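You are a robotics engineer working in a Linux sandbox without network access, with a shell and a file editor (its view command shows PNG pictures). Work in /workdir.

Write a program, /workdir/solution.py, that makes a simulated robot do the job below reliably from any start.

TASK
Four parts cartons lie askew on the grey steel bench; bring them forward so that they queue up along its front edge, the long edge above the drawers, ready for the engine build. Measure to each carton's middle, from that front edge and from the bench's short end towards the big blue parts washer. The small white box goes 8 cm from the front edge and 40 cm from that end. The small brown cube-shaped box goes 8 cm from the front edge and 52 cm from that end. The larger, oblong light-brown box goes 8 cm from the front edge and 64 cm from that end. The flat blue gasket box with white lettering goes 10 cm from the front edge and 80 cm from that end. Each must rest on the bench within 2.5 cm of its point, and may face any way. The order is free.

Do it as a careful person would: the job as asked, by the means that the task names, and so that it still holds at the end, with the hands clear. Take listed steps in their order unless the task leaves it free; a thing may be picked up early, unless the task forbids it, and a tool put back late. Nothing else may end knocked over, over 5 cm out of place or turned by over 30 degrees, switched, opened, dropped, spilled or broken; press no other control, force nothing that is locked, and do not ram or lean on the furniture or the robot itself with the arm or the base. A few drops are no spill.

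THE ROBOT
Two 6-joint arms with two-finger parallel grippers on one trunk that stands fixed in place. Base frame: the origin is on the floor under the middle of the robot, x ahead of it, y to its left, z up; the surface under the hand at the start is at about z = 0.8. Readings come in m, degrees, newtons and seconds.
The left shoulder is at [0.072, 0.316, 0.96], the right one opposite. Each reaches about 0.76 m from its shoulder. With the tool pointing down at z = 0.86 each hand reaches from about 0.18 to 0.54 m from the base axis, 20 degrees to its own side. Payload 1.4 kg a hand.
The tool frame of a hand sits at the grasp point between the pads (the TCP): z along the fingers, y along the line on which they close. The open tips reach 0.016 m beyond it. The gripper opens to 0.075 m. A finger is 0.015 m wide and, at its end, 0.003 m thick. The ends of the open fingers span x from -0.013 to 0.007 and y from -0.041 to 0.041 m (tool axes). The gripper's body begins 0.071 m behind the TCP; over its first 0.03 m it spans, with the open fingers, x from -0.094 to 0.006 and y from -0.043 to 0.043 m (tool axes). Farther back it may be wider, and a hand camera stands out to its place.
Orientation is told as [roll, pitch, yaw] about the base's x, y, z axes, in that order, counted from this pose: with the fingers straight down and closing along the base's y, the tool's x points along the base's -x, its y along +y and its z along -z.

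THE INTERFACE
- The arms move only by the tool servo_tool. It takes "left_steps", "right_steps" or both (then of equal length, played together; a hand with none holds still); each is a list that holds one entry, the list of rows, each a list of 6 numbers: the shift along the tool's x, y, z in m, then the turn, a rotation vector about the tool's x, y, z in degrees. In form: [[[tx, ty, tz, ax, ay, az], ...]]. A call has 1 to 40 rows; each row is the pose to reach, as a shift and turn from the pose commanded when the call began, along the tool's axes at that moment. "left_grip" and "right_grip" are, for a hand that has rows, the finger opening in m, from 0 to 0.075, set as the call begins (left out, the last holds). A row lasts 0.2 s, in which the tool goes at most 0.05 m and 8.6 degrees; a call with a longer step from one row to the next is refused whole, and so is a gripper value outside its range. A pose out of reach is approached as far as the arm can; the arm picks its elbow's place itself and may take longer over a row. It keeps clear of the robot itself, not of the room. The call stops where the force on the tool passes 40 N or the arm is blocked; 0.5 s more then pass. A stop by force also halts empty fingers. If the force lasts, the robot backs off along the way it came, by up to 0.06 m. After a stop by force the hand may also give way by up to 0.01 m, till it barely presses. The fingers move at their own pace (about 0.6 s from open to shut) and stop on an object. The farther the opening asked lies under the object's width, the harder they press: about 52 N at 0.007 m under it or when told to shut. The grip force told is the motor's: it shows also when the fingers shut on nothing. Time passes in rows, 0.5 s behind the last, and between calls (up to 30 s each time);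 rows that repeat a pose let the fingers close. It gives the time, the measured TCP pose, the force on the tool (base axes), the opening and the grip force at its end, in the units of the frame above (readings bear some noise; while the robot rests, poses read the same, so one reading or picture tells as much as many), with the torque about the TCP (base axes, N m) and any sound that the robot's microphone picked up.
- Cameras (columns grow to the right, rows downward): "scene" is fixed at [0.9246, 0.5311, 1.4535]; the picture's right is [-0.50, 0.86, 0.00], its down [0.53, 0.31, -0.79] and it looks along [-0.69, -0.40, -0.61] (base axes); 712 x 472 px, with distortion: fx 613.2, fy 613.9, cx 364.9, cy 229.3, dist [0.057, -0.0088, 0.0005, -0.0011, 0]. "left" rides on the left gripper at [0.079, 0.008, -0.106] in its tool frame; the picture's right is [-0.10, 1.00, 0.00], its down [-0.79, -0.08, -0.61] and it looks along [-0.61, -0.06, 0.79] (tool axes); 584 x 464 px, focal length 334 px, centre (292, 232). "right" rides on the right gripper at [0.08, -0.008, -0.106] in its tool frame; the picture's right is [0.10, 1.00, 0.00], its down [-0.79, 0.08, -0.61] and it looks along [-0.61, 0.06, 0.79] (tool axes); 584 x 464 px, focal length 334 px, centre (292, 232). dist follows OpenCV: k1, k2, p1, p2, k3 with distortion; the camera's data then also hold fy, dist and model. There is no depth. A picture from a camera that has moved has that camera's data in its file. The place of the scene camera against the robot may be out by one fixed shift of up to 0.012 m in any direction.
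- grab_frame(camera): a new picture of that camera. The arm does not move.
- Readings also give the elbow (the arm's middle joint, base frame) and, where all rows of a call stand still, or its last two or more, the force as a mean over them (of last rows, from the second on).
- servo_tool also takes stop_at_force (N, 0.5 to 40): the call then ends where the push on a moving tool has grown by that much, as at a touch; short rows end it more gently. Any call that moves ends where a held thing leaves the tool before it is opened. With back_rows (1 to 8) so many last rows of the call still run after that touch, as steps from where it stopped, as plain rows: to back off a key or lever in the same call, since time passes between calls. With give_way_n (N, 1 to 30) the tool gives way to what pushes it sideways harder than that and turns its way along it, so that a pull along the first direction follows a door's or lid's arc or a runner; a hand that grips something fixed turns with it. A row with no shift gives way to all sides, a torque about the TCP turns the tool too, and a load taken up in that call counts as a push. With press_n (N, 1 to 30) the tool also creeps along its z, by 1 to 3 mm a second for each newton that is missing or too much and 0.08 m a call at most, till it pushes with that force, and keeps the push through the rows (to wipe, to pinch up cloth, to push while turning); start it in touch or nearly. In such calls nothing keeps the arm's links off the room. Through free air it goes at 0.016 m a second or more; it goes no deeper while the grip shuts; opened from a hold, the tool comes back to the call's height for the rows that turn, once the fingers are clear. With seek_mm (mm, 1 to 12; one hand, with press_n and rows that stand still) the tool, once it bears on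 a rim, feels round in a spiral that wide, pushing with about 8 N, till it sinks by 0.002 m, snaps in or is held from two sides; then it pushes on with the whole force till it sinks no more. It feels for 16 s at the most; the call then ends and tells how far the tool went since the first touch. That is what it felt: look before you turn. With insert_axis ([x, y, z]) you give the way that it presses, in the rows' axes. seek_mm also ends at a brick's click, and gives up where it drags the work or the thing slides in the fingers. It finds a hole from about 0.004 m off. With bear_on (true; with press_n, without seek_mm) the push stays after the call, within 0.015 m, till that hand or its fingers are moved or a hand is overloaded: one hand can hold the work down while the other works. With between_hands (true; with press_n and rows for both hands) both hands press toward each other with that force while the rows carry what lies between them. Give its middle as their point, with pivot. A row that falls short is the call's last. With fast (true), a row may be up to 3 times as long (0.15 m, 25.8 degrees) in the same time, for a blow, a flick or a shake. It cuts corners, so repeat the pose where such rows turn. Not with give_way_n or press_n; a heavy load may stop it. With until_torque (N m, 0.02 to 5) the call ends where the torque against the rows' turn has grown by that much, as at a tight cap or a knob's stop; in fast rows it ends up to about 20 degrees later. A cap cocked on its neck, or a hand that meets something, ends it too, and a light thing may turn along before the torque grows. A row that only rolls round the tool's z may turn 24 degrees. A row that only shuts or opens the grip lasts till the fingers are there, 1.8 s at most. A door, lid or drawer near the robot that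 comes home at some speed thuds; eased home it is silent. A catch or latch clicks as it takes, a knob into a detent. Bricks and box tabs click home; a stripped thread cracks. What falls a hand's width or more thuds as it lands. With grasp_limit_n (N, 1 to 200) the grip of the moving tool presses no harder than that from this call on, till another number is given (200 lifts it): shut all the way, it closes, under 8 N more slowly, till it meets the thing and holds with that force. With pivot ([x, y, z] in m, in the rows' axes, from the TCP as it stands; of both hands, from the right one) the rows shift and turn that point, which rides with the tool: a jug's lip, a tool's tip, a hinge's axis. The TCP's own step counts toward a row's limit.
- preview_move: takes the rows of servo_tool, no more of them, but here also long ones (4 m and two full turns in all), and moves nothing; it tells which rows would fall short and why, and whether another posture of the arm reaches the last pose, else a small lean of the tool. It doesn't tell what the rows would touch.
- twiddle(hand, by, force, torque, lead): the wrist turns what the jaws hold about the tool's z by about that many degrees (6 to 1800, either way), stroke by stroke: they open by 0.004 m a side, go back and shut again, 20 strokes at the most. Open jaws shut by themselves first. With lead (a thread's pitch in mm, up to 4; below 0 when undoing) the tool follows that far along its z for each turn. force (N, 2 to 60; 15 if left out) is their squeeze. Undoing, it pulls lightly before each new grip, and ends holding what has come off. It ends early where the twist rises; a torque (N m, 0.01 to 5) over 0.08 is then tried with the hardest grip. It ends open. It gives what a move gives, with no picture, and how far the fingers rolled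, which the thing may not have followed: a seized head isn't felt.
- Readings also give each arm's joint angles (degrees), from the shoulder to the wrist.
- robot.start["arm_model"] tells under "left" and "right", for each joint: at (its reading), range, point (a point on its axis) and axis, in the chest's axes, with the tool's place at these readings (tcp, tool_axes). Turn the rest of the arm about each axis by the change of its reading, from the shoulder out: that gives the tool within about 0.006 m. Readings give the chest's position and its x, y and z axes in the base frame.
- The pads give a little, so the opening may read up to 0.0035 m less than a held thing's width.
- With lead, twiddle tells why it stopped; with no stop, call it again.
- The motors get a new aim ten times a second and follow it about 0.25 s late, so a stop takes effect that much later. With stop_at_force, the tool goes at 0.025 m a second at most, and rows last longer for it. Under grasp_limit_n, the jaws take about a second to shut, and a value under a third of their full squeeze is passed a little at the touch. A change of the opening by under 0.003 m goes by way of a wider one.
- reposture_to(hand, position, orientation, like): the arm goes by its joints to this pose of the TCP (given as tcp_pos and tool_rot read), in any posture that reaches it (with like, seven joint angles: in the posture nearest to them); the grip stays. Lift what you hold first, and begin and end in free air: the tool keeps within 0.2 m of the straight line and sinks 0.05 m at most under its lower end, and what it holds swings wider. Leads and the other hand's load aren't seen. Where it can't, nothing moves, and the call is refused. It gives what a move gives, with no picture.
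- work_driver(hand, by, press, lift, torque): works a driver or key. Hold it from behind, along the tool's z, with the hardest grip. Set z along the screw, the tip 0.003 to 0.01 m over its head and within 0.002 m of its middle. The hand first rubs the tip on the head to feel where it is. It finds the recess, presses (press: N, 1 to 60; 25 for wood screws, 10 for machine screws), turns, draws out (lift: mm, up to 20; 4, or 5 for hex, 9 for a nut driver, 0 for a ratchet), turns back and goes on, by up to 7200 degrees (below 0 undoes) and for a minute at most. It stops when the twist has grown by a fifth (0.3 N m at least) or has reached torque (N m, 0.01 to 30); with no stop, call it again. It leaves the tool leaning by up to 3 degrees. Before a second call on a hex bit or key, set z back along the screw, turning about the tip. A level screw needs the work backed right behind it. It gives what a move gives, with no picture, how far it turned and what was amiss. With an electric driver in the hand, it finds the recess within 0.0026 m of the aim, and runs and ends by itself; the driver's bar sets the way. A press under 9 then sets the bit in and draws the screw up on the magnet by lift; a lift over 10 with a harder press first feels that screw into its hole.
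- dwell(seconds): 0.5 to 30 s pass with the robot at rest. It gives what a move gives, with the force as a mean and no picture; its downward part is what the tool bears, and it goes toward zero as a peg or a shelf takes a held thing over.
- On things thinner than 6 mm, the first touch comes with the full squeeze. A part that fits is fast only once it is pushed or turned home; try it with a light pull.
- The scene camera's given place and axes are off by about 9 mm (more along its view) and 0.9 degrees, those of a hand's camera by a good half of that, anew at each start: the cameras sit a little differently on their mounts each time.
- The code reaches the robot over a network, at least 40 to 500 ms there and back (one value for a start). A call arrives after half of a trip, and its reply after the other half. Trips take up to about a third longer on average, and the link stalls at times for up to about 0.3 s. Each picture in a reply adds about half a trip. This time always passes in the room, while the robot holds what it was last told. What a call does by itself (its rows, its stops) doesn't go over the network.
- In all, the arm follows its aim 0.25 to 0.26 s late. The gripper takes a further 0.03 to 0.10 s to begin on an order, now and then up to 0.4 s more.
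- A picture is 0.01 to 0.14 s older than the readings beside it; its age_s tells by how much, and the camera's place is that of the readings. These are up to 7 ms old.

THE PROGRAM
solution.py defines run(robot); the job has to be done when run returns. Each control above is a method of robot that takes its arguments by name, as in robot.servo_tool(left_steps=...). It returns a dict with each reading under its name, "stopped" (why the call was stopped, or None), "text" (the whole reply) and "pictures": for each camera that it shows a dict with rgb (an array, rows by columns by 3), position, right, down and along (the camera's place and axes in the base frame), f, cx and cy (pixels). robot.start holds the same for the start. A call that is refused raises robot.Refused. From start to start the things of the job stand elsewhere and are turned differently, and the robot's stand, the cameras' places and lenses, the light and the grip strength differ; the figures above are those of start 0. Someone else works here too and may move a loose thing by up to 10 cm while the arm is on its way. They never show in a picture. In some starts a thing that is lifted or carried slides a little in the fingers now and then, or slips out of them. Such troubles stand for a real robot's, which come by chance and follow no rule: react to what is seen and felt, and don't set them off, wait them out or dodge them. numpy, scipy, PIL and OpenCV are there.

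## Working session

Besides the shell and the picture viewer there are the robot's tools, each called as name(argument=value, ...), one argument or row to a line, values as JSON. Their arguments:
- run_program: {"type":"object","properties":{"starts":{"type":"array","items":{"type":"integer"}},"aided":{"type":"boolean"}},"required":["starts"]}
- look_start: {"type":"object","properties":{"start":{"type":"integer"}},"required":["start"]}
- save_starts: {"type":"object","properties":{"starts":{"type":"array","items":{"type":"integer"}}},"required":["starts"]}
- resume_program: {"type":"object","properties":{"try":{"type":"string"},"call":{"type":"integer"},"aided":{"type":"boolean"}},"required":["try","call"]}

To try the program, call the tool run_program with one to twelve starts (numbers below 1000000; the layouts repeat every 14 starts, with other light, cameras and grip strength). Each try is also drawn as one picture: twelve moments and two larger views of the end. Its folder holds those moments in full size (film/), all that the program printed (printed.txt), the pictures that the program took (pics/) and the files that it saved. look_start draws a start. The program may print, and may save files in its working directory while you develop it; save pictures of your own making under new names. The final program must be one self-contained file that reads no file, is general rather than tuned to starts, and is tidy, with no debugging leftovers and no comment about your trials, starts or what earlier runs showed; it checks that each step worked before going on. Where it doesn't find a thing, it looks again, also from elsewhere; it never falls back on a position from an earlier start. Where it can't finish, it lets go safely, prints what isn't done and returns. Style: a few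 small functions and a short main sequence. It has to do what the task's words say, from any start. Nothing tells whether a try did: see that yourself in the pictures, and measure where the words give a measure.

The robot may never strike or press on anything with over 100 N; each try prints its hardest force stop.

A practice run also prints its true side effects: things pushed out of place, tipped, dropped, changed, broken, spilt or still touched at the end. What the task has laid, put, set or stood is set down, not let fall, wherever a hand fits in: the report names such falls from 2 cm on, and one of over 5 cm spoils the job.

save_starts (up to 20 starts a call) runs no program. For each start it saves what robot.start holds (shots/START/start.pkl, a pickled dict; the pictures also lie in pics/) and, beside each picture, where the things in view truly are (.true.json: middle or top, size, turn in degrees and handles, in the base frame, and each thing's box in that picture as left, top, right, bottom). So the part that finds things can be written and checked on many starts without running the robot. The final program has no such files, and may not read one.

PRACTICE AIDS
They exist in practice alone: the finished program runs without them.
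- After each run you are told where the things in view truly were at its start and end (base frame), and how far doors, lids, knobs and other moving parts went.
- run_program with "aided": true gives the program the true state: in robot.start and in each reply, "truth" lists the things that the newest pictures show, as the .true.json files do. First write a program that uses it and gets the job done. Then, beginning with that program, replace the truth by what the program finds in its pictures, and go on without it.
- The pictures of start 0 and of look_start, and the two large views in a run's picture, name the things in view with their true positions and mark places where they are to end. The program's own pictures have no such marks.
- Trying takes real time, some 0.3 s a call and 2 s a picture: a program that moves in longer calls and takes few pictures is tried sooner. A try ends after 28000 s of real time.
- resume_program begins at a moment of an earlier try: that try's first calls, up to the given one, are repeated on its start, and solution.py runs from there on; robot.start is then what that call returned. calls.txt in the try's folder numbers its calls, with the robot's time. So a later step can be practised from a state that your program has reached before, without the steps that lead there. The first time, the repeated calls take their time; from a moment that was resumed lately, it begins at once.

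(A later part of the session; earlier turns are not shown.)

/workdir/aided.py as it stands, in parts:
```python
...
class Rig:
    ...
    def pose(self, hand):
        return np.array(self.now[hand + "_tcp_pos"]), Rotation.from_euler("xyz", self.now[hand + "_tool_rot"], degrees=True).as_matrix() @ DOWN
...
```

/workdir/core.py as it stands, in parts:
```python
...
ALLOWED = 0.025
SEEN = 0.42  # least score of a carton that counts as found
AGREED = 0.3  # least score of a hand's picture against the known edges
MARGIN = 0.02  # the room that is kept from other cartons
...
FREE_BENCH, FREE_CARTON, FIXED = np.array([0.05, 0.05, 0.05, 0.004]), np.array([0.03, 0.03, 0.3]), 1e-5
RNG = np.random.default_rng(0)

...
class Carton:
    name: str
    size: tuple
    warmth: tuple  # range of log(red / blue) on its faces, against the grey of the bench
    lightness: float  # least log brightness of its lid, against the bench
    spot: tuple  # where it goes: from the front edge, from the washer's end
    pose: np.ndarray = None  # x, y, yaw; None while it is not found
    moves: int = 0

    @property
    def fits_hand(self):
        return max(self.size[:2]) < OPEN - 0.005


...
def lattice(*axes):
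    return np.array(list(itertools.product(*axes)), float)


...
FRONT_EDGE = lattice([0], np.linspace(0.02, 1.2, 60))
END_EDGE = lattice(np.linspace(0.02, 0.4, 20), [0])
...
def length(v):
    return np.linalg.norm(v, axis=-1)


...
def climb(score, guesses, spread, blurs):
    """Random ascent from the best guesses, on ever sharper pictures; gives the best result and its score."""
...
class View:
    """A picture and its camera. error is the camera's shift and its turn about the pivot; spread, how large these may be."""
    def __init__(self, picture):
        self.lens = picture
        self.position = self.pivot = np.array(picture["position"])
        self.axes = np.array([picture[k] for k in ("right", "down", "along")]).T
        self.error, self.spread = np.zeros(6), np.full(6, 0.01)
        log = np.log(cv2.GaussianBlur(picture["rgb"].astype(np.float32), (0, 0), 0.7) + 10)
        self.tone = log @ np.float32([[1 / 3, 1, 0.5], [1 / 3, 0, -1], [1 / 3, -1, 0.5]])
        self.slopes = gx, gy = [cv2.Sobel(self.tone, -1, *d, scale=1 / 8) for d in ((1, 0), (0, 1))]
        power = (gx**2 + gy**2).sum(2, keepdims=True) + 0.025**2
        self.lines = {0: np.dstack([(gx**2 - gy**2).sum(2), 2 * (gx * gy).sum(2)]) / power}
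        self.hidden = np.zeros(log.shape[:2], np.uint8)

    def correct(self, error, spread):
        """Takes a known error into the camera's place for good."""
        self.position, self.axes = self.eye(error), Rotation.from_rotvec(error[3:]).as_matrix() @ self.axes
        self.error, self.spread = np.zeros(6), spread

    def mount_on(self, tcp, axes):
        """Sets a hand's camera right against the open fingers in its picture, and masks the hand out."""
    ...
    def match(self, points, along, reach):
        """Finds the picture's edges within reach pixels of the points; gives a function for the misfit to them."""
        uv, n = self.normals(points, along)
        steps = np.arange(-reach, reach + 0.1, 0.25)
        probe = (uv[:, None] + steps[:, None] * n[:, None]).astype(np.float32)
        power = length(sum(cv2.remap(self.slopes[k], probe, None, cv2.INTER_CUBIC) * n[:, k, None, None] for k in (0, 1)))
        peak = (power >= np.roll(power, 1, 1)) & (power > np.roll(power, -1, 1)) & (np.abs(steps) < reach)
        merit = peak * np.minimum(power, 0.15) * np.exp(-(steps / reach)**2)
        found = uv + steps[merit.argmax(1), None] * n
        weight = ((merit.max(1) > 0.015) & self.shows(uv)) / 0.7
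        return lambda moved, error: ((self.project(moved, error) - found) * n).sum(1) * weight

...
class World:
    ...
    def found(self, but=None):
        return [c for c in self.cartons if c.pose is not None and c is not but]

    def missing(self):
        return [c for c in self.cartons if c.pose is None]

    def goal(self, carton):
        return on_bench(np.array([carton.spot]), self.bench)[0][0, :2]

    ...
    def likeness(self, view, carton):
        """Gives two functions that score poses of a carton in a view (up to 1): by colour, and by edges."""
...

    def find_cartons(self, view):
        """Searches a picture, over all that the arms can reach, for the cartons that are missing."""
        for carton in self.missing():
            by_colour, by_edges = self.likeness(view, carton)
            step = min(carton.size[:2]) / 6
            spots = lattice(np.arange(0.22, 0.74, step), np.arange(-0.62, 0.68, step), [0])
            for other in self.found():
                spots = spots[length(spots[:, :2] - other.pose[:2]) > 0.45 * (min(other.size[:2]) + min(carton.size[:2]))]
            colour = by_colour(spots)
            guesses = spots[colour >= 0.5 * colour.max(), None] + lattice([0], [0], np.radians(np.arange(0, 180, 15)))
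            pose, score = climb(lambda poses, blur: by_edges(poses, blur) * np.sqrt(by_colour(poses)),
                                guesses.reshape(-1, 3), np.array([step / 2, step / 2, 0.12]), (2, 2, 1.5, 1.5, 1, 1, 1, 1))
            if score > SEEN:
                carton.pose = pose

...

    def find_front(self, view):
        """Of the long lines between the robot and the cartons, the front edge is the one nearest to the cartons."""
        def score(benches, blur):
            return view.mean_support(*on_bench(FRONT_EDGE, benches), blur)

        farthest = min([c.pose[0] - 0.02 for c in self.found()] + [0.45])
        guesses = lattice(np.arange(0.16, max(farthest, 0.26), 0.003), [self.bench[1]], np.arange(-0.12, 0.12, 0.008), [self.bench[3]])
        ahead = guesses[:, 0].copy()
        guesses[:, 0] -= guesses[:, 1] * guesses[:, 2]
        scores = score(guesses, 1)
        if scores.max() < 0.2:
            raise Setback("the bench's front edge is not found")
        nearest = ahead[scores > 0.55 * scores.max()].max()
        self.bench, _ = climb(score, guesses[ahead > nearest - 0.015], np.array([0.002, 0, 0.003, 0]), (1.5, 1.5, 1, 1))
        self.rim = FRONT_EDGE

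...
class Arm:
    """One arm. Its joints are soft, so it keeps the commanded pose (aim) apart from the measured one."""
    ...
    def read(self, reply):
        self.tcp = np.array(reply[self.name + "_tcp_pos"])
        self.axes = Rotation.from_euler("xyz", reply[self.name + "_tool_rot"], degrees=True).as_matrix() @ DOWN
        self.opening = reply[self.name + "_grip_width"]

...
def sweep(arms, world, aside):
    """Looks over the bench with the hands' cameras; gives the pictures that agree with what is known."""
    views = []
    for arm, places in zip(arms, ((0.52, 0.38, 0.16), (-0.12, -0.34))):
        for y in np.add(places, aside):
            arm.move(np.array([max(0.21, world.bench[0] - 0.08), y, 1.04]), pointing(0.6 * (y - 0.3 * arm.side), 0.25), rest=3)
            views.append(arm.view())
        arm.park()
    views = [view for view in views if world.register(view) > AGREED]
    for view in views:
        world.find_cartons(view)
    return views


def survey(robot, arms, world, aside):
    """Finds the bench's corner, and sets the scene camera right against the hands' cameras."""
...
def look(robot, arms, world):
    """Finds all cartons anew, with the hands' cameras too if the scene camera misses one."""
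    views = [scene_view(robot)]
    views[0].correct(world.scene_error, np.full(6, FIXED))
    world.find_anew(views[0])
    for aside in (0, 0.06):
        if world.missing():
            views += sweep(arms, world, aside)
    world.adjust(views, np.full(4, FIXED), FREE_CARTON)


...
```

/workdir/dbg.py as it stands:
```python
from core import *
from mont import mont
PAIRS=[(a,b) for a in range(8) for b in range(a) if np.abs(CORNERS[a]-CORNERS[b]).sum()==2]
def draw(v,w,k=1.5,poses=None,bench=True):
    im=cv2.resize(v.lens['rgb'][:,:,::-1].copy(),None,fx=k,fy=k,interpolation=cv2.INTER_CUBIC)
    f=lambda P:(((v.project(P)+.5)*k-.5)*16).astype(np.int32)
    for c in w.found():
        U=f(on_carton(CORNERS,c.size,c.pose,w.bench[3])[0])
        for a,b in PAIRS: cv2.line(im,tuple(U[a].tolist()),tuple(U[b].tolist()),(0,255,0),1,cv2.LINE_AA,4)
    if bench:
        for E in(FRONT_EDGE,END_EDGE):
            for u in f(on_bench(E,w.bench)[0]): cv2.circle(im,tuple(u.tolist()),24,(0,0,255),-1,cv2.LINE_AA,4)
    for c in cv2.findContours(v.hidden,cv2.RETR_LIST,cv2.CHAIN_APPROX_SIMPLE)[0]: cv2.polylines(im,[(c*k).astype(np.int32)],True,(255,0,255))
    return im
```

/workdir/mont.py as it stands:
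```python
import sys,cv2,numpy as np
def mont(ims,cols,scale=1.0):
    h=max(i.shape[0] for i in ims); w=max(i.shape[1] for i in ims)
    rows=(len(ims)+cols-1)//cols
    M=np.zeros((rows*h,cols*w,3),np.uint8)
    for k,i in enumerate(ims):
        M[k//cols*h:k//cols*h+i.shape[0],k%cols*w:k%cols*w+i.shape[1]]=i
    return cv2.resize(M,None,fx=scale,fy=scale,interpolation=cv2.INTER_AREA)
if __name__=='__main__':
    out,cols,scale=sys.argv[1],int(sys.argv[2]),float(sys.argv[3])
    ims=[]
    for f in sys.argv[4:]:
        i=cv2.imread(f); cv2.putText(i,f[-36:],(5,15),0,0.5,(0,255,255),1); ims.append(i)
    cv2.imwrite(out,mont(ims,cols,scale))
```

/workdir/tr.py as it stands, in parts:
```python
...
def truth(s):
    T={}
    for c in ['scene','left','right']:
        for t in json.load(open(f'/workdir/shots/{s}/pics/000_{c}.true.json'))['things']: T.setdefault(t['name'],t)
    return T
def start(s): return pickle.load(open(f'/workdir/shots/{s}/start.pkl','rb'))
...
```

run_program(
  starts=[0,1,3,40],
  aided=true,
)

```text
start 0: the program ran to its end; ended at 216 s after 83 calls; force stops 0; side effects: none; picture: runs/010_start0/film.png
truly, at the start (base frame, m): dowel box middle [0.459, 0.385, 0.812], turned 130.0 degrees; assembly bench top [0.61, 0.09, 0.8], turned -90.0 degrees; seal box middle [0.49, 0.274, 0.834], turned 130.0 degrees; bearing box middle [0.484, 0.097, 0.827], turned -70.0 degrees; gasket box middle [0.39, -0.182, 0.815], turned -110.0 degrees; torque setting grip middle [0.557, -0.099, 0.815], turned to 200.0 degrees (shut 0.0, open 300.0); fastener drawer middle [0.441, -0.195, 0.682], slid to 0.0 (shut 0.0, open 0.36); sponge middle [0.57, 0.61, 0.816]; gasket drawer middle [0.441, 0.375, 0.682], slid to 0.0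 (shut 0.0, open 0.36)
truly, at the end (base frame, m): dowel box middle [0.333, 0.358, 0.812], turned 130.0 degrees; assembly bench top [0.61, 0.09, 0.8], turned -90.0 degrees; seal box middle [0.331, 0.237, 0.834], turned 130.0 degrees; bearing box middle [0.338, 0.124, 0.827], turned -50.0 degrees; gasket box middle [0.349, -0.036, 0.815], turned -110.0 degrees; socket middle [0.55, -0.49, 0.845], turned 89.0 degrees
truly, parts that move: torque setting grip turns from 0 (shut) to 300 (open) degrees: 200 at the start, 200 to 200 on the way, 200 at the end; fastener drawer slides from 0 (shut) to 360 (open) mm: 0 at the start, 0 to 0 on the way, 0 at the end; gasket drawer slides from 0 (shut) to 360 (open) mm: 0 at the start, 0 to 0 on the way, 0 at the end; number 2 connecting rod turns from -28 (shut) to 28 (open) degrees: 28 at the start, 28 to 28 on the way, 28 at the end; tester reset button slides from 0 (shut) to 4 (open) mm: -0 at the start, -0 to -0 on the way, -0 at the end; number 1 connecting rod turns from -28 (shut) to 28 (open) degrees: 28 at the start, 28 to 28 on the way, 28 at the end
Done: blue gasket box, 0.3 cm from its point
Done: light-brown box, 0.9 cm from its point
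Done: brown cube, 0.2 cm from its point
Done: white box, 0.3 cm from its point

start 1: the program ran to its end; ended at 253 s after 95 calls; force stops 0; side effects: none; picture: runs/010_start1/film.png
truly, at the start (base frame, m): dowel box middle [0.511, 0.245, 0.812], turned 91.0 degrees; assembly bench top [0.66, -0.01, 0.8], turned -90.0 degrees; seal box middle [0.503, 0.151, 0.834], turned -2.0 degrees; bearing box middle [0.522, -0.056, 0.827], turned -70.0 degrees; gasket box middle [0.436, -0.373, 0.815], turned -110.0 degrees; torque setting grip middle [0.607, -0.199, 0.815], turned to 200.0 degrees (shut 0.0, open 300.0); sponge middle [0.62, 0.51, 0.816]
truly, at the end (base frame, m): dowel box middle [0.382, 0.253, 0.812], turned 91.0 degrees; assembly bench top [0.66, -0.01, 0.8], turned -90.0 degrees; seal box middle [0.386, 0.135, 0.834], turned -2.0 degrees; bearing box middle [0.374, 0.007, 0.827], turned -48.0 degrees; gasket box middle [0.397, -0.148, 0.815], turned -107.0 degrees
truly, parts that move: torque setting grip turns from 0 (shut) to 300 (open) degrees: 200 at the start, 200 to 200 on the way, 200 at the end; fastener drawer slides from 0 (shut) to 360 (open) mm: 0 at the start, 0 to 0 on the way, 0 at the end; gasket drawer slides from 0 (shut) to 360 (open) mm: 0 at the start, 0 to 0 on the way, 0 at the end; number 2 connecting rod turns from -28 (shut) to 28 (open) degrees: 28 at the start, 28 to 28 on the way, 28 at the end; number 1 connecting rod turns from -28 (shut) to 28 (open) degrees: 28 at the start, 28 to 28 on the way, 28 at the end
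Done: blue gasket box, 0.8 cm from its point
Done: light-brown box, 1.2 cm from its point
Done: brown cube, 0.5 cm from its point
Done: white box, 0.1 cm from its point

start 3: the program ran to its end; ended at 240 s after 104 calls; force stops 0; side effects: none; picture: runs/010_start3/film.png
truly, at the start (base frame, m): dowel box middle [0.539, 0.431, 0.812], turned -161.0 degrees; assembly bench top [0.66, 0.09, 0.8], turned -90.0 degrees; seal box middle [0.533, 0.338, 0.834], turned 8.0 degrees; bearing box middle [0.544, 0.158, 0.827], turned -70.0 degrees; gasket box middle [0.438, -0.161, 0.815], turned -110.0 degrees; torque wrench middle [0.603, -0.337, 0.818], turned 89.0 degrees; fastener drawer middle [0.491, -0.195, 0.682], slid to 0.0 (shut 0.0, open 0.36); socket middle [0.6, -0.49, 0.845], turned 89.0 degrees; breaker bar middle [0.675, -0.266, 0.818], turned 90.0 degrees; torque setting grip middle [0.607, -0.099, 0.815], turned to 200.0 degrees (shut 0.0, open 300.0); socket middle [0.745, -0.22, 0.82], turned -90.0 degrees; socket middle [0.745, -0.17, 0.82], turned -90.0 degrees; new valve lifter middle [0.735, -0.05, 0.824], turned -90.0 degrees
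truly, at the end (base frame, m): dowel box middle [0.384, 0.351, 0.812], turned -161.0 degrees; assembly bench top [0.66, 0.09, 0.8], turned -90.0 degrees; seal box middle [0.384, 0.231, 0.834], turned 5.0 degrees; bearing box middle [0.381, 0.113, 0.827], turned -73.0 degrees; gasket box middle [0.401, -0.04, 0.815], turned -109.0 degrees
truly, parts that move: fastener drawer slides from 0 (shut) to 360 (open) mm: 0 at the start, 0 to 0 on the way, 0 at the end; torque setting grip turns from 0 (shut) to 300 (open) degrees: 200 at the start, 200 to 200 on the way, 200 at the end; gasket drawer slides from 0 (shut) to 360 (open) mm: 0 at the start, 0 to 0 on the way, 0 at the end; number 2 connecting rod turns from -28 (shut) to 28 (open) degrees: 28 at the start, 28 to 28 on the way, 28 at the end; number 1 connecting rod turns from -28 (shut) to 28 (open) degrees: 28 at the start, 28 to 28 on the way, 28 at the end
brown cube: it is no longer where it was seen
Done: blue gasket box, 0.4 cm from its point
Done: light-brown box, 0.2 cm from its point
Done: brown cube, 0.4 cm from its point
Done: white box, 0.3 cm from its point

start 40: the program ran to its end; ended at 922 s after 316 calls; force stops 0; side effects: none; picture: runs/010_start40/film.png
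truly, at the start (base frame, m): dowel box middle [0.549, 0.412, 0.812], turned -139.0 degrees; assembly bench top [0.71, 0.04, 0.8], turned -90.0 degrees; seal box middle [0.553, 0.199, 0.834], turned -103.0 degrees; bearing box middle [0.54, 0.046, 0.827], turned -70.0 degrees; gasket box middle [0.479, -0.397, 0.815], turned -110.0 degrees; gasket drawer middle [0.541, 0.325, 0.682], slid to 0.0 (shut 0.0, open 0.36); paste brush middle [0.67, 0.262, 0.805], turned -85.0 degrees; torque setting grip middle [0.657, -0.149, 0.815], turned to 200.0 degrees (shut 0.0, open 300.0)
truly, at the end (base frame, m): dowel box middle [0.623, 0.45, 0.812], turned -142.0 degrees; assembly bench top [0.71, 0.04, 0.8], turned -90.0 degrees; seal box middle [0.434, 0.183, 0.834], turned -103.0 degrees; bearing box middle [0.54, 0.046, 0.827], turned -70.0 degrees; gasket box middle [0.45, -0.092, 0.815], turned -109.0 degrees
truly, parts that move: gasket drawer slides from 0 (shut) to 360 (open) mm: 0 at the start, 0 to 0 on the way, 0 at the end; torque setting grip turns from 0 (shut) to 300 (open) degrees: 200 at the start, 200 to 200 on the way, 200 at the end; fastener drawer slides from 0 (shut) to 360 (open) mm: 0 at the start, 0 to 0 on the way, 0 at the end; tester reset button slides from 0 (shut) to 4 (open) mm: -0 at the start, -0 to -0 on the way, -0 at the end; number 2 connecting rod turns from -28 (shut) to 28 (open) degrees: 28 at the start, 28 to 28 on the way, 28 at the end
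blue gasket box: it is no longer where it was seen
blue gasket box: it is no longer where it was seen
blue gasket box: it is no longer where it was seen
blue gasket box: it is no longer where it was seen
blue gasket box: it is no longer where it was seen
blue gasket box: it is no longer where it was seen
blue gasket box: it is no longer where it was seen
blue gasket box: it is no longer where it was seen
blue gasket box: it is no longer where it was seen
blue gasket box: it is no longer where it was seen
blue gasket box: it is no longer where it was seen
blue gasket box: it is no longer where it was seen
blue gasket box: it is no longer where it was seen
white box: it is no longer where it was seen
Done: blue gasket box, 0.0 cm from its point
Not done: light-brown box, 11.3 cm from its point
Done: brown cube, 0.5 cm from its point
Not done: white box, 24.6 cm from its point
```

```bash
cd /workdir; cat runs/010_start0/detail.txt
```

```text
      1    2.8 l [140, 500, 1000] err [0, 1, 0] rot 0.8 F [1.3, 2.8, 2.0] g 0.0749  
      2    7.4 r [140, -500, 1000] err [-2, 3, 0] rot 0.4 F [1.2, 1.5, -0.1] g 0.0749  
      4   16.3 l [210, 520, 1040] err [-3, 2, 0] rot 1.4 F [-2.0, -2.5, -2.7] g 0.0749  
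      6   19.8 l [210, 380, 1040] err [3, 2, 2] rot 1.0 F [1.0, 1.9, 2.0] g 0.0749  
      8   23.9 l [210, 160, 1040] err [1, 2, -1] rot 0.7 F [-1.1, 1.9, -1.8] g 0.0749  
     10   28.5 l [140, 500, 1000] err [3, -6, 0] rot 0.8 F [0.0, -3.3, -2.1] g 0.0749  
     11   32.8 r [210, -120, 1040] err [-1, -6, -2] rot 0.4 F [-1.0, -2.5, -2.5] g 0.0749  
     13   37.1 r [210, -340, 1040] err [1, -3, -2] rot 0.3 F [0.3, 1.3, -1.6] g 0.0749  
     15   41.1 r [140, -500, 1000] err [0, 2, 2] rot 0.9 F [1.1, 1.4, -0.4] g 0.0749  
  reg 0.76 [-8, -4, 13, -16, 12, 37]
  reg 0.77 [-8, -7, 13, -21, 13, 30]
  reg 0.78 [-11, -13, 8, -28, 23, 36]
  reg 0.81 [-10, -8, 10, 23, 40, -6]
  reg 0.83 [-8, -12, 7, 12, -23, 1]
SURVEY [0.2497 0.7588 0.0011 0.7904] [20, 8, 0, 2, 3, -4]
LOOK [40,-144]/[40,-132] [155,-23]/[154,-13] [161,35]/[160,44] [131,28]/[129,35]
PLAN white box left cost 0.33 lean -0.0 yaw 40.0 at [461, 387] route [[-131, -28]]
     17   59.0 l [461, 387, 920] err [-2, 8, 1] rot 0.3 F [-10.2, -3.3, -2.0] g 0.0749  
     18   62.2 l [461, 387, 856] err [1, 9, 5] rot 0.5 F [0.1, 0.3, 1.2] g 0.0749  
  reg 0.76 [4, 4, -6, -15, 2, 32]
  hand [4, 3, -8] [-0.6  0.5  2. ]
     20   65.7 l [455, 374, 856] err [-1, 8, -6] rot 1.3 F [4.6, 1.9, -1.1] g 0.0749  
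     21   67.6 l [457, 375, 834] err [2, 8, 6] rot 0.8 F [-2.2, -0.3, 2.8] g 0.0749  
     22   69.4 l [454, 375, 816] err [2, 7, 6] rot 0.8 F [-1.2, -0.1, 1.5] g 0.0749  
     23   71.8 l [454, 375, 816] err [0, 7, 2] rot 0.5 F [5.7, 2.7, 1.4] g 0.0497  
     24   73.8 l [454, 375, 844] err [-5, 6, -11] rot 1.5 F [0.3, 0.3, -2.8] g 0.0497  
     25   76.1 l [395, 362, 844] err [0, 6, -5] rot 1.0 F [4.7, 0.8, -1.4] g 0.0497  
     26   78.3 l [337, 350, 844] err [-1, 4, -3] rot 0.9 F [4.2, -0.2, -1.0] g 0.0497  
     27   79.7 l [327, 350, 844] err [-1, 4, -3] rot 0.9 F [0.7, -0.1, 0.2] g 0.0497  
     28   82.1 l [327, 350, 809] err [2, 5, 8] rot 0.4 F [-0.2, 0.2, 7.1] g 0.0497  
     29   84.2 l [327, 350, 809] err [3, 5, 7] rot 0.7 F [-0.4, -1.0, 6.5] g 0.0747  
     30   85.6 l [330, 355, 809] err [0, 1, 7] rot 0.5 F [-0.7, -2.5, 4.5] g 0.0747  
     31   88.2 l [330, 355, 928] err [-2, 3, -6] rot 1.2 F [4.0, 0.6, -0.9] g 0.0749  
     32   91.2 l [140, 500, 1000] err [-2, 0, 1] rot 1.1 F [-1.3, -2.4, -1.6] g 0.0749  
LOOK [40,-144]/[40,-132] [155,-23]/[154,-13] [161,35]/[160,44] [3,0]/[3,8]
PLAN brown cube left cost 0.33 lean -0.0 yaw 40.0 at [492, 274] route [[-161, -35]]
     34  100.8 l [492, 274, 923] err [1, 3, 8] rot 0.6 F [-12.2, 0.4, -2.8] g 0.0749  
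     35  103.0 l [492, 274, 898] err [3, 3, 8] rot 0.6 F [3.3, 0.4, 0.0] g 0.0749  
  reg 0.79 [4, 3, -8, -20, 2, 33]
  hand [3, 3, -7] [-1.6 -0.2  1.6]
     37  106.1 l [485, 269, 898] err [1, 2, -2] rot 1.1 F [6.6, 0.4, 0.5] g 0.0749  
     38  108.0 l [486, 269, 876] err [1, 1, 1] rot 0.8 F [4.9, 0.0, 0.3] g 0.0749  
     39  109.8 l [487, 270, 854] err [5, 0, 9] rot 1.2 F [1.3, -0.3, 1.8] g 0.0749  
     40  111.7 l [484, 271, 837] err [4, 0, 10] rot 1.1 F [2.1, -0.2, 2.1] g 0.0749  
     41  114.3 l [484, 271, 837] err [3, 0, 10] rot 0.8 F [-6.2, 0.5, -0.1] g 0.0496  
     42  116.6 l [484, 271, 870] err [0, 0, -4] rot 1.2 F [-1.9, 0.1, -3.4] g 0.0496  
     43  118.9 l [425, 258, 870] err [1, 1, -1] rot 0.9 F [5.2, 0.2, -0.6] g 0.0496  
     44  121.0 l [367, 244, 870] err [2, 1, 1] rot 0.9 F [3.4, 0.1, -0.9] g 0.0496  
     45  123.1 l [325, 235, 870] err [2, 1, 3] rot 0.8 F [3.7, 0.5, -1.1] g 0.0496  
     46  125.6 l [325, 235, 835] err [4, 0, 11] rot 0.9 F [0.2, 0.3, 4.6] g 0.0496  
     47  127.4 l [325, 235, 835] err [5, 0, 10] rot 1.3 F [0.0, 1.3, 2.6] g 0.0745  
     48  128.8 l [329, 235, 835] err [3, 1, 7] rot 0.6 F [-0.6, -1.2, 0.5] g 0.0745  
     49  131.4 l [329, 235, 928] err [1, 1, 1] rot 0.5 F [-0.8, -1.2, -3.2] g 0.0745  
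     50  135.0 l [140, 500, 1000] err [-1, -2, 0] rot 0.8 F [-0.5, -3.6, -2.6] g 0.0745  
LOOK [40,-144]/[40,-132] [155,-23]/[154,-13] [0,-2]/[1,7] [3,1]/[3,8]
PLAN blue gasket box right cost 0.46 lean -0.0 yaw 0.0 at [391, -185] route [[-40, 144]]
     52  145.0 r [391, -185, 920] err [2, -6, -2] rot 0.8 F [-8.4, -3.3, -2.4] g 0.0749  
     53  147.8 r [391, -185, 861] err [5, -5, 2] rot 0.8 F [0.9, -0.2, 1.1] g 0.0749  
  reg 0.81 [1, -2, -7, 8, -16, -15]
  hand [1, -2, -7] [ 0.4 -0.9 -0.7]
     55  151.1 r [385, -179, 861] err [5, -5, 0] rot 0.8 F [-1.0, -0.7, 0.8] g 0.066  
     56  153.0 r [385, -178, 843] err [6, -5, 3] rot 0.5 F [2.0, 0.1, 3.6] g 0.066  
     57  155.4 r [385, -178, 843] err [6, -5, 3] rot 0.6 F [2.9, 0.8, 5.5] g 0.0659 P 
     58  157.7 r [369, -120, 843] err [7, -14, 3] rot 1.7 F [-3.2, -3.7, 5.5] g 0.0659 P 
     59  159.9 r [353, -62, 843] err [9, -14, 3] rot 1.8 F [-1.2, -5.8, 6.2] g 0.0657 P 
     60  162.0 r [340, -20, 843] err [9, -14, 3] rot 1.7 F [-1.7, -5.4, 7.8] g 0.0658 P 
     61  163.4 r [350, -34, 843] err [2, -2, 3] rot 0.3 F [-1.6, 0.8, 7.2] g 0.0658  
     62  165.7 r [350, -34, 932] err [2, -3, -22] rot 1.6 F [-2.9, -1.6, -3.6] g 0.0658  
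     63  170.7 r [140, -500, 1000] err [-2, -1, -1] rot 0.9 F [-1.7, 4.6, -3.6] g 0.0749  
LOOK [-1,2]/[-1,14] [155,-23]/[154,-13] [0,-2]/[1,7] [3,1]/[3,8]
PLAN light-brown box left cost 0.98 lean 10.0 yaw 0.0 at [486, 95] route [[-155, 42], [-155, 23]]
     65  180.5 l [479, 95, 920] err [0, 3, 9] rot 1.1 F [-0.4, 0.6, -0.3] g 0.0745  
     66  183.1 l [479, 95, 886] err [2, 2, 8] rot 1.0 F [1.7, -0.3, 1.6] g 0.0745  
  reg 0.84 [2, -1, -7, -22, 9, 25]
  hand [2, -1, -7] [-1.3  0.5  1.5]
     68  186.4 l [475, 95, 886] err [1, 3, 1] rot 1.1 F [6.8, -4.5, 0.7] g 0.0548  
     69  188.2 l [480, 93, 867] err [3, 0, 11] rot 1.3 F [0.1, 0.0, 1.8] g 0.0415  
     70  189.9 l [478, 96, 857] err [5, -1, 15] rot 1.7 F [6.4, -2.6, 4.8] g 0.0415  
     71  192.5 l [478, 96, 857] err [5, -1, 15] rot 1.9 F [5.3, -3.1, 5.4] g 0.0415 P 
     72  194.7 l [419, 110, 857] err [30, -8, 15] rot 7.2 F [6.4, -2.0, 4.8] g 0.0415 P 
     73  197.0 l [361, 124, 857] err [38, -12, 15] rot 9.1 F [6.1, -2.4, 6.3] g 0.0415 P 
     74  199.4 l [303, 140, 857] err [42, -16, 15] rot 10.2 F [5.6, -1.8, 8.3] g 0.0415 P 
     75  201.0 l [285, 148, 857] err [43, -19, 15] rot 10.6 F [5.3, -1.6, 6.9] g 0.0414 P 
     76  202.7 l [284, 132, 857] err [40, -5, 15] rot 9.7 F [2.5, 4.3, 6.3] g 0.0417 P 
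     77  204.3 l [287, 119, 857] err [35, 3, 14] rot 8.6 F [2.4, 5.2, 7.6] g 0.0418 P 
     78  205.9 l [292, 110, 857] err [27, 4, 14] rot 6.8 F [0.5, 5.1, 8.3] g 0.0413 P 
     79  207.3 l [300, 109, 857] err [19, 5, 14] rot 5.4 F [-2.2, 4.2, 8.4] g 0.0412 P 
     80  208.7 l [320, 115, 857] err [2, 2, 14] rot 0.4 F [-0.8, 0.4, 12.1] g 0.0413  
     81  210.7 l [320, 115, 921] err [-1, 4, -8] rot 0.9 F [-0.8, 0.2, -2.8] g 0.0415  
     82  215.0 l [140, 500, 1000] err [2, -3, -6] rot 1.5 F [-0.4, -3.0, -2.6] g 0.0743  
LOOK [-1,2]/[-1,14] [8,4]/[8,14] [0,-2]/[1,7] [3,1]/[3,8]
```

```bash
cd /workdir; grep -v '^    ' runs/010_start40/detail.txt | head -60;  grep -v '^    ' runs/010_start1/detail.txt; grep -v '^    ' runs/010_start3/detail.txt
```

```text
  reg 0.76 [16, -20, 2, -16, 51, -79]
  reg 0.75 [16, -17, 1, 5, 54, -80]
  reg 0.78 [24, -13, 5, 54, 50, -70]
  reg 0.75 [26, -23, 0, 12, 39, -27]
  reg 0.78 [21, -9, -1, 7, -6, -35]
SURVEY [0.347  0.7056 0.0077 0.7957] [3, 14, 7, 6, 13, -7]
  reg 0.78 [-3, -5, 0, -14, 48, -72]
  reg 0.77 [-4, -2, -1, 9, 47, -76]
  reg 0.76 [1, 8, -2, 52, 31, -78]
  reg 0.77 [3, -5, 2, 6, 44, -34]
  reg 0.82 [6, -5, 2, 31, 32, -28]
LOOK [20,-282]/[29,-297] [111,-20]/[110,-14] [125,15]/[123,19] [120,111]/[119,112]
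PLAN blue gasket box right cost 0.41 lean -0.0 yaw 0.0 at [473, -376] route [[-20, 282]]
  reg 0.21 [1, -2, 1, 0, -3, -55]
  SETBACK in hand_error it is no longer where it was seen
  reg 0.78 [-3, -4, 0, -14, 48, -73]
  reg 0.77 [-3, -3, -1, 11, 50, -76]
  reg 0.77 [2, 7, 0, 54, 35, -78]
  reg 0.77 [3, -6, 2, 8, 43, -34]
  reg 0.82 [7, -7, 0, 35, 32, -26]
LOOK [20,-283]/[29,-297] [111,-20]/[110,-14] [125,15]/[123,19] [120,111]/[119,112]
PLAN blue gasket box right cost 0.41 lean -0.0 yaw 0.0 at [473, -376] route [[-20, 283]]
  reg 0.21 [0, -2, 2, -6, 1, -42]
  SETBACK in hand_error it is no longer where it was seen
  reg 0.78 [-3, -4, -1, -14, 45, -76]
  reg 0.77 [-4, -1, -1, 10, 49, -76]
  reg 0.75 [2, 8, 0, 54, 36, -78]
  reg 0.76 [4, -5, 2, 7, 44, -33]
  reg 0.83 [6, -7, 1, 33, 33, -27]
LOOK [20,-283]/[29,-297] [111,-20]/[110,-14] [124,15]/[123,19] [120,111]/[119,112]
PLAN blue gasket box right cost 0.41 lean -0.0 yaw 0.0 at [473, -377] route [[-20, 283]]
  reg 0.20 [2, -3, 0, -6, -1, -47]
  SETBACK in hand_error it is no longer where it was seen
  reg 0.77 [-3, -4, -1, -14, 48, -75]
  reg 0.76 [-4, -1, -1, 9, 48, -77]
  reg 0.75 [2, 7, 0, 54, 35, -76]
  reg 0.76 [4, -5, 2, 7, 47, -34]
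  reg 0.83 [6, -6, 0, 32, 30, -24]
LOOK [20,-283]/[29,-297] [111,-20]/[110,-14] [125,15]/[123,19] [120,111]/[119,112]
PLAN blue gasket box right cost 0.41 lean -0.0 yaw 0.0 at [473, -376] route [[-20, 283]]
  reg 0.45 [-27, 12, -16, 51, 33, -29]
  SETBACK in hand_error it is no longer where it was seen
  reg 0.78 [-3, -4, -1, -14, 48, -74]
  reg 0.77 [-4, -1, -1, 10, 47, -77]
  reg 0.76 [2, 8, -1, 53, 33, -79]
  reg 0.77 [3, -5, 2, 7, 44, -34]
  reg 0.83 [7, -6, 0, 35, 34, -26]
LOOK [20,-282]/[29,-297] [111,-20]/[110,-14] [125,15]/[123,19] [120,111]/[119,112]
PLAN blue gasket box right cost 0.41 lean -0.0 yaw 0.0 at [473, -376] route [[-20, 282]]
  reg 0.19 [-1, -6, 5, 16, 14, -50]
  SETBACK in hand_error it is no longer where it was seen
  reg 0.78 [-3, -5, 0, -12, 49, -72]
  reg 0.77 [-4, -2, -1, 11, 49, -76]
  reg 0.76 [2, 8, -1, 53, 34, -78]
  reg 0.77 [2, -4, 3, 3, 44, -35]
  reg 0.83 [7, -6, 1, 33, 33, -27]
LOOK [20,-283]/[29,-297] [111,-20]/[110,-14] [125,15]/[123,19] [120,111]/[119,112]
PLAN blue gasket box right cost 0.41 lean -0.0 yaw 0.0 at [473, -376] route [[-20, 283]]
  reg 0.19 [1, -3, 1, -4, 3, -45]
  SETBACK in hand_error it is no longer where it was seen
  reg 0.67 [5, -21, 6, 34, 20, 53]
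  reg 0.78 [7, -16, 3, 37, -3, 47]
  reg 0.74 [13, -16, 4, 23, -28, 40]
  reg 0.76 [8, -17, 4, -21, 45, 57]
  reg 0.83 [8, -11, 6, 12, 24, 62]
SURVEY [ 0.304   0.6569 -0.0029  0.7949] [-4, -3, -8, 14, -5, -9]
LOOK [35,-233]/[36,-223] [143,-74]/[142,-66] [124,16]/[123,21] [132,-10]/[131,-5]
PLAN brown cube left cost 0.54 lean 10.0 yaw -1.0 at [506, 152] route [[-124, -16]]
  reg 0.73 [4, 0, -2, 32, -27, 39]
  hand [3, 1, -2] [ 1.6 -1.4  2.2]
LOOK [36,-233]/[36,-223] [143,-74]/[142,-66] [5,1]/[6,5] [132,-9]/[131,-5]
PLAN white box left cost 0.33 lean 5.0 yaw 2.0 at [514, 248] route [[-132, 9]]
  reg 0.69 [5, 3, -3, 15, 1, 34]
  hand [4, 2, -3] [0.9 0.  1.4]
LOOK [35,-233]/[36,-223] [143,-74]/[142,-66] [5,1]/[6,5] [1,0]/[2,3]
PLAN light-brown box right cost 0.88 lean 20.0 yaw 15.0 at [525, -57] route [[-143, 74]]
  reg 0.82 [2, -6, -6, -23, 33, 62]
  hand [2, -4, -6] [-1.2  1.9  2.6]
LOOK [36,-233]/[36,-223] [27,5]/[28,11] [5,1]/[6,5] [1,0]/[2,3]
PLAN blue gasket box right cost 0.93 lean -0.0 yaw 0.0 at [437, -377] route [[-36, 233]]
  reg 0.80 [2, -2, -3, 22, 12, 49]
  hand [2, -2, -3] [1.3 0.6 2. ]
LOOK [-1,-1]/[0,7] [27,5]/[28,11] [5,1]/[6,5] [1,0]/[2,3]
PLAN light-brown box left cost 3.28 lean -0.0 yaw 15.0 at [409, 21] route [[23, 28], [-27, -5]]
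  reg 0.78 [4, 1, -5, 30, -37, 28]
  hand [4, 0, -5] [ 1.7 -2.2  1.6]
LOOK [-3,-7]/[-3,2] [-7,-10]/[-6,-3] [5,1]/[6,5] [1,1]/[2,3]
  reg 0.73 [-12, -2, 5, 22, 0, -40]
  reg 0.77 [-8, -5, 8, 23, -4, -42]
  reg 0.75 [-9, -9, 8, 9, -7, -47]
  reg 0.74 [-4, -12, 8, -32, 8, 80]
  reg 0.80 [-8, -17, 7, -35, 16, 85]
SURVEY [0.3009 0.7544 0.0009 0.7951] [16, -3, -7, 15, 5, -3]
LOOK [38,-118]/[38,-111] [165,45]/[164,48] [154,106]/[153,108] [160,79]/[159,81]
PLAN blue gasket box right cost 0.45 lean -0.0 yaw 0.0 at [440, -163] route [[-38, 118]]
  reg 0.78 [2, -3, -3, -33, -1, 83]
  hand [2, -2, -3] [-1.8  0.1  3.6]
LOOK [0,4]/[1,10] [165,45]/[164,48] [154,106]/[153,108] [160,79]/[159,81]
PLAN brown cube left cost 0.72 lean 10.0 yaw 8.0 at [535, 340] route [[-154, -106]]
  reg 0.46 [2, 3, -3, 15, -8, -41]
  SETBACK in hand_error it is no longer where it was seen
LOOK [0,4]/[1,10] [165,45]/[164,48] [88,117]/[88,119] [160,79]/[159,81]
PLAN brown cube left cost 0.27 lean -0.0 yaw 5.0 at [470, 351] route [[-88, -117]]
  reg 0.77 [1, 3, -3, 10, -17, -42]
  hand [2, 4, -3] [ 0.2 -0.8 -2.4]
LOOK [0,4]/[1,10] [165,44]/[164,48] [3,-2]/[4,1] [160,79]/[159,81]
PLAN white box left cost 0.93 lean 15.0 yaw 20.0 at [541, 434] route [[-160, -79]]
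  reg 0.70 [1, 4, -3, 17, -5, -28]
  hand [0, 3, -3] [ 0.9 -0.3 -0.9]
LOOK [0,4]/[1,10] [165,45]/[164,48] [3,-2]/[4,1] [2,-1]/[4,1]
PLAN light-brown box left cost 1.24 lean 15.0 yaw -15.0 at [546, 159] route [[-124, -22], [-165, -45]]
  reg 0.81 [3, 1, -3, 23, -22, -36]
  hand [2, 1, -3] [ 1.3 -1.3 -1.5]
LOOK [0,4]/[1,10] [20,2]/[20,7] [4,-2]/[4,1] [2,-2]/[4,1]
PLAN light-brown box left cost 1.97 lean -0.0 yaw 0.0 at [401, 117] route [[-20, -2]]
  reg 0.74 [2, 0, -4, 3, -21, -41]
  hand [1, 0, -5] [ 0.  -1.4 -2.4]
LOOK [0,4]/[1,10] [1,-1]/[1,3] [4,-2]/[4,1] [2,-2]/[4,1]
```

```bash
cd /workdir; export OMP_NUM_THREADS=1 OPENBLAS_NUM_THREADS=1; cat > rp.py <<'E'
"""offline replay helpers"""
import pickle,sys,glob
import core
from dbg import *
N={"blue gasket box": "gasket box", "light-brown box": "bearing box", "brown cube": "seal box", "white box": "dowel box"}
class Replay:
    def __init__(s,d):
        s.log=pickle.load(open(d+'/log.pkl','rb')); s.start=s.log[0][2]; s.k=0; s.truth={}
        s.note(s.start)
    def note(s,r): s.truth.update({t['name']:t for t in r.get('truth') or []})
    def nxt(s,kind):
        s.k+=1
        assert s.log[s.k][0]==kind,(s.k,kind)
        s.note(s.log[s.k][2]); return s.log[s.k][2]
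    def grab_frame(s,**k): return s.nxt('grab_frame')
    def servo_tool(s,**k): return s.nxt('servo_tool')
    def frames(s):
        """(index, camera, picture, last readings, truth)"""
        now=s.start; T={t['name']:t for t in s.start.get('truth') or []}
        for i,(kind,k,r) in enumerate(s.log):
            if kind=='servo_tool': now=r
            if kind=='grab_frame':
                T={**T,**{t['name']:t for t in r.get('truth') or []}}
                yield i,k['camera'],r['pictures'][k['camera']],now,T
def mkview(cam,pic,now):
    v=View(pic)
    if cam!='scene':
        class R: start=now
        a=Arm(R,cam); v.mount_on(a.tcp,a.axes)
    return v
def true_world(T):
    w=World(); b=T['assembly bench']['top']; w.bench=np.array([b[0]-.36,b[1]+.66,0,.8]); w.rim=np.vstack([FRONT_EDGE,END_EDGE])
    for c in w.cartons: t=T[N[c.name]]; c.pose=np.r_[t['centre'][:2],np.radians(t['yaw'])]
    return w
def mm(v): return np.round(np.asarray(v)*1000).astype(int).tolist()
def do_survey(d):
    r=Replay(d); F=list(r.frames())[:6]; views=[mkview(*f[1:4]) for f in F]; w=World()
    class A: name='left'; side=1; move=park=lambda *a,**k:None; it=iter(views[1:]); view=lambda s:next(s.it)
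    a=A(); core.scene_view=lambda robot:views[0]
    core.survey(None,[a,a],w,0)
    return w,views,true_world(F[0][4])
def errs(w,tw):
    return [mm(c.pose[:2]-w.goal(c)-t.pose[:2]+tw.goal(t)) if c.pose is not None else None for c,t in zip(w.cartons,tw.cartons)]
def job(d):
    try: w,views,tw=do_survey(d)
    except Setback as e: return d,str(e)
    return d,'bench',mm(w.bench-tw.bench),'rel',errs(w,tw)
if __name__=='__main__':
    if sys.argv[1]=='show':
        w,views,tw=do_survey(sys.argv[2]); print(mm(w.bench-tw.bench),errs(w,tw),[mm(v.error) for v in views])
        cv2.imwrite('v/m.png',mont([draw(v,w,1) for v in views],3))
    else:
        from multiprocessing import Pool
        with Pool(2) as P:
            for r in P.imap(job,sys.argv[1:]): print(*r)
E
python rp.py show runs/010_start40
```

```text
[-3, 6, 8, -4] [[-10, 14], [1, -6], [2, -4], [0, -1]] [[3, 14, 7, 6, 13, -7], [-4, -2, -1, -13, 46, -74], [-4, -1, -1, 10, 50, -77], [1, 7, 0, 52, 34, -77], [2, -7, 2, 8, 41, -34], [3, -3, 0, 25, 18, -30]]
```

View /workdir/v/m.png

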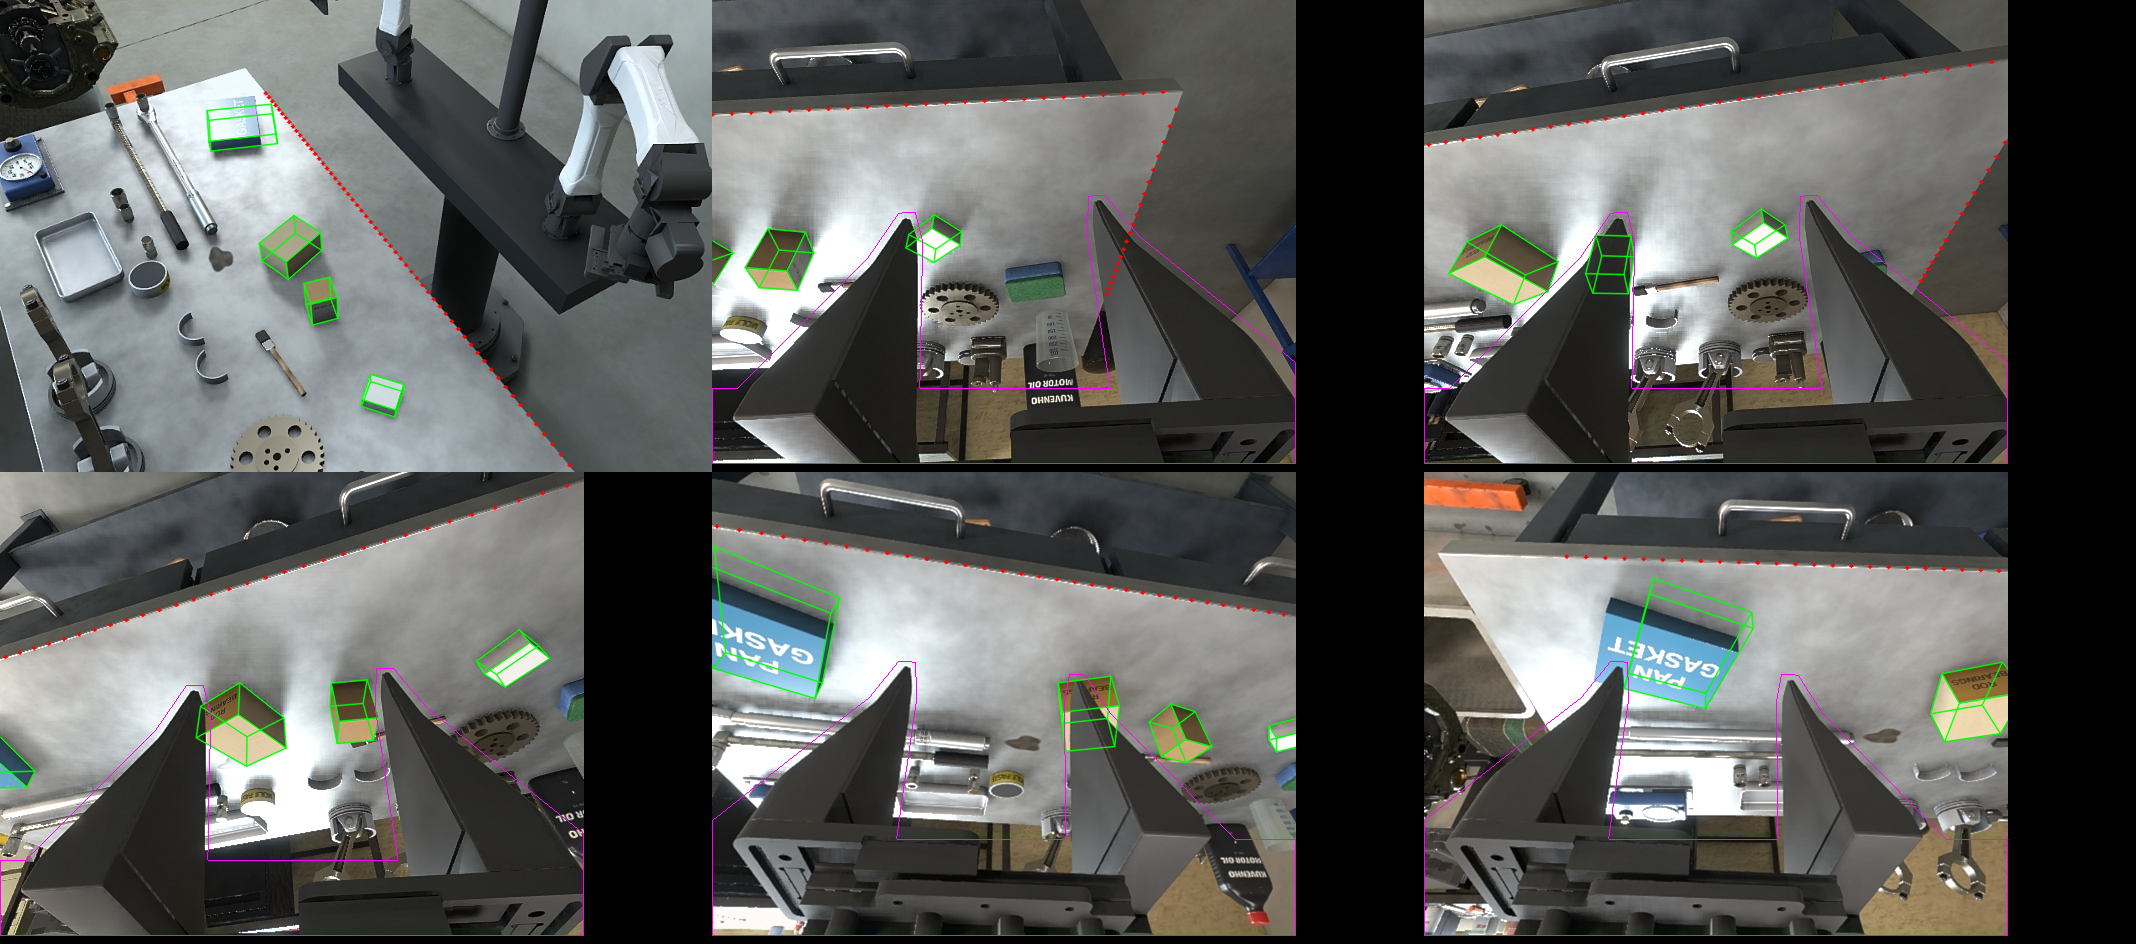

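```bash
cd /workdir; export OMP_NUM_THREADS=1 OPENBLAS_NUM_THREADS=1; python rp.py runs/010_start{0,1,3,40}; python - <<'E'
s=open('core.py').read()
a=s.index('        log = np.log(cv2.GaussianBlur(picture'); b=s.index('    def correct(')
s=s[:a]+'''        self.rgb = cv2.GaussianBlur(picture["rgb"].astype(np.float32), (0, 0), 0.7) + 10
        self.tone = np.log(self.rgb) @ TONES
        gx, gy = (cv2.Sobel(self.tone, -1, *d, scale=1 / 8) for d in ((1, 0), (0, 1)))
        power = (gx**2 + gy**2).sum(2, keepdims=True) + 0.025**2
        self.lines = {0: np.dstack([(gx**2 - gy**2).sum(2), 2 * (gx * gy).sum(2)]) / power}
        self.hidden = np.zeros(self.rgb.shape[:2], np.uint8)

'''+s[b:]
a=s.index('        steps = np.arange(-reach'); b=s.index('        peak = (power')
s=s[:a]+'''        steps = np.arange(-reach, reach + 0.1, 0.25)
        before, after = (cv2.remap(self.rgb, (uv[:, None] + (steps[:, None] + side) * n[:, None]).astype(np.float32), None, cv2.INTER_CUBIC)
                         for side in (-1, 1))
        power = length((after - before) / ((after + before).mean(1, keepdims=True) + 1) @ TONES)
'''+s[b:]
s=s.replace('RNG = np','TONES = np.float32([[1 / 3, 1, 0.5], [1 / 3, 0, -1], [1 / 3, -1, 0.5]])  # RGB to lightness, warmth and tint\nRNG = np')

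a=s.index('    def find_cartons(self, view):'); b=s.index('    def find_front(')
s=s[:a]+'''    def search(self, view, carton):
        """Searches a picture for a carton, over all that the arms can reach; keeps the best find so far."""
        by_colour, by_edges = self.likeness(view, carton)
        step = min(carton.size[:2]) / 6
        spots = lattice(np.arange(0.22, 0.74, step), np.arange(-0.62, 0.68, step), [0])
        for other in self.found(carton):
            spots = spots[length(spots[:, :2] - other.pose[:2]) > 0.45 * (min(other.size[:2]) + min(carton.size[:2]))]
        colour = by_colour(spots)
        if colour.max() > 0.1:
            guesses = spots[colour >= 0.5 * colour.max(), None] + lattice([0], [0], np.radians(np.arange(0, 180, 15)))
            pose, score = climb(lambda poses, blur: by_edges(poses, blur) * np.sqrt(by_colour(poses)),
                                guesses.reshape(-1, 3), np.array([step / 2, step / 2, 0.12]), (2, 2, 1.5, 1.5, 1, 1, 1, 1))
            if score > max(SEEN, carton.score):
                carton.pose, carton.score = pose, score

    def find_anew(self, view):
        for carton in self.cartons:
            carton.pose, carton.score = None, 0
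        for _ in range(2):  # a half-hidden carton shows better once the one before it is known
            for carton in self.doubtful():
                self.search(view, carton)

'''+s[b:]
s=s.replace('''    def missing(self):
        return [c for c in self.cartons if c.pose is None]
''','''    def doubtful(self):
        return [c for c in self.cartons if c.score < SURE]
''')
s=s.replace('''    moves: int = 0
''','''    score: float = 0  # how well that pose fits the picture
    moves: int = 0
''')
s=s.replace('''SEEN = 0.42  # least score of a carton that counts as found
''','''SEEN, SURE = 0.42, 0.55  # least scores of a carton that counts as found, and as found beyond doubt
''')
s=s.replace('''    for view in views:
        world.find_cartons(view)
''','''    for carton, view in itertools.product(world.doubtful(), views):
        world.search(view, carton)
''')
s=s.replace('''    for aside in (0, 0.06):
        if world.missing():
            views += sweep(arms, world, aside)
''','''    if world.doubtful():
        views += sweep(arms, world, RNG.uniform(-0.06, 0.06))
    if len(world.found()) < len(world.cartons):
        views += sweep(arms, world, RNG.uniform(-0.06, 0.06))
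''')
open('core.py','w').write(s)
E
python rp.py runs/010_start{0,1,3,40}
```

```text
runs/010_start0 bench [0, 9, 1, -10] rel [[0, -13], [1, -11], [2, -9], [1, -7]]
runs/010_start1 bench [4, 7, -3, -5] rel [[0, -10], [1, -8], [1, -5], [1, -4]]
runs/010_start3 bench [1, 4, 1, -5] rel [[1, -6], [1, -4], [1, -2], [0, -2]]
runs/010_start40 bench [-3, 6, 8, -4] rel [[-9, 14], [2, -6], [2, -4], [1, -1]]
runs/010_start0 bench [1, 3, 2, -6] rel [[0, -7], [1, -5], [0, -4], [0, -3]]
runs/010_start1 bench [4, 2, -3, -2] rel [[-1, -5], [0, -4], [0, -2], [0, -2]]
runs/010_start3 bench [1, 2, 2, -3] rel [[0, -3], [0, -2], [0, -1], [0, 0]]
runs/010_start40 bench [-3, 2, 8, -1] rel [[2, -5], [0, -2], [0, 0], [-1, 1]]
```

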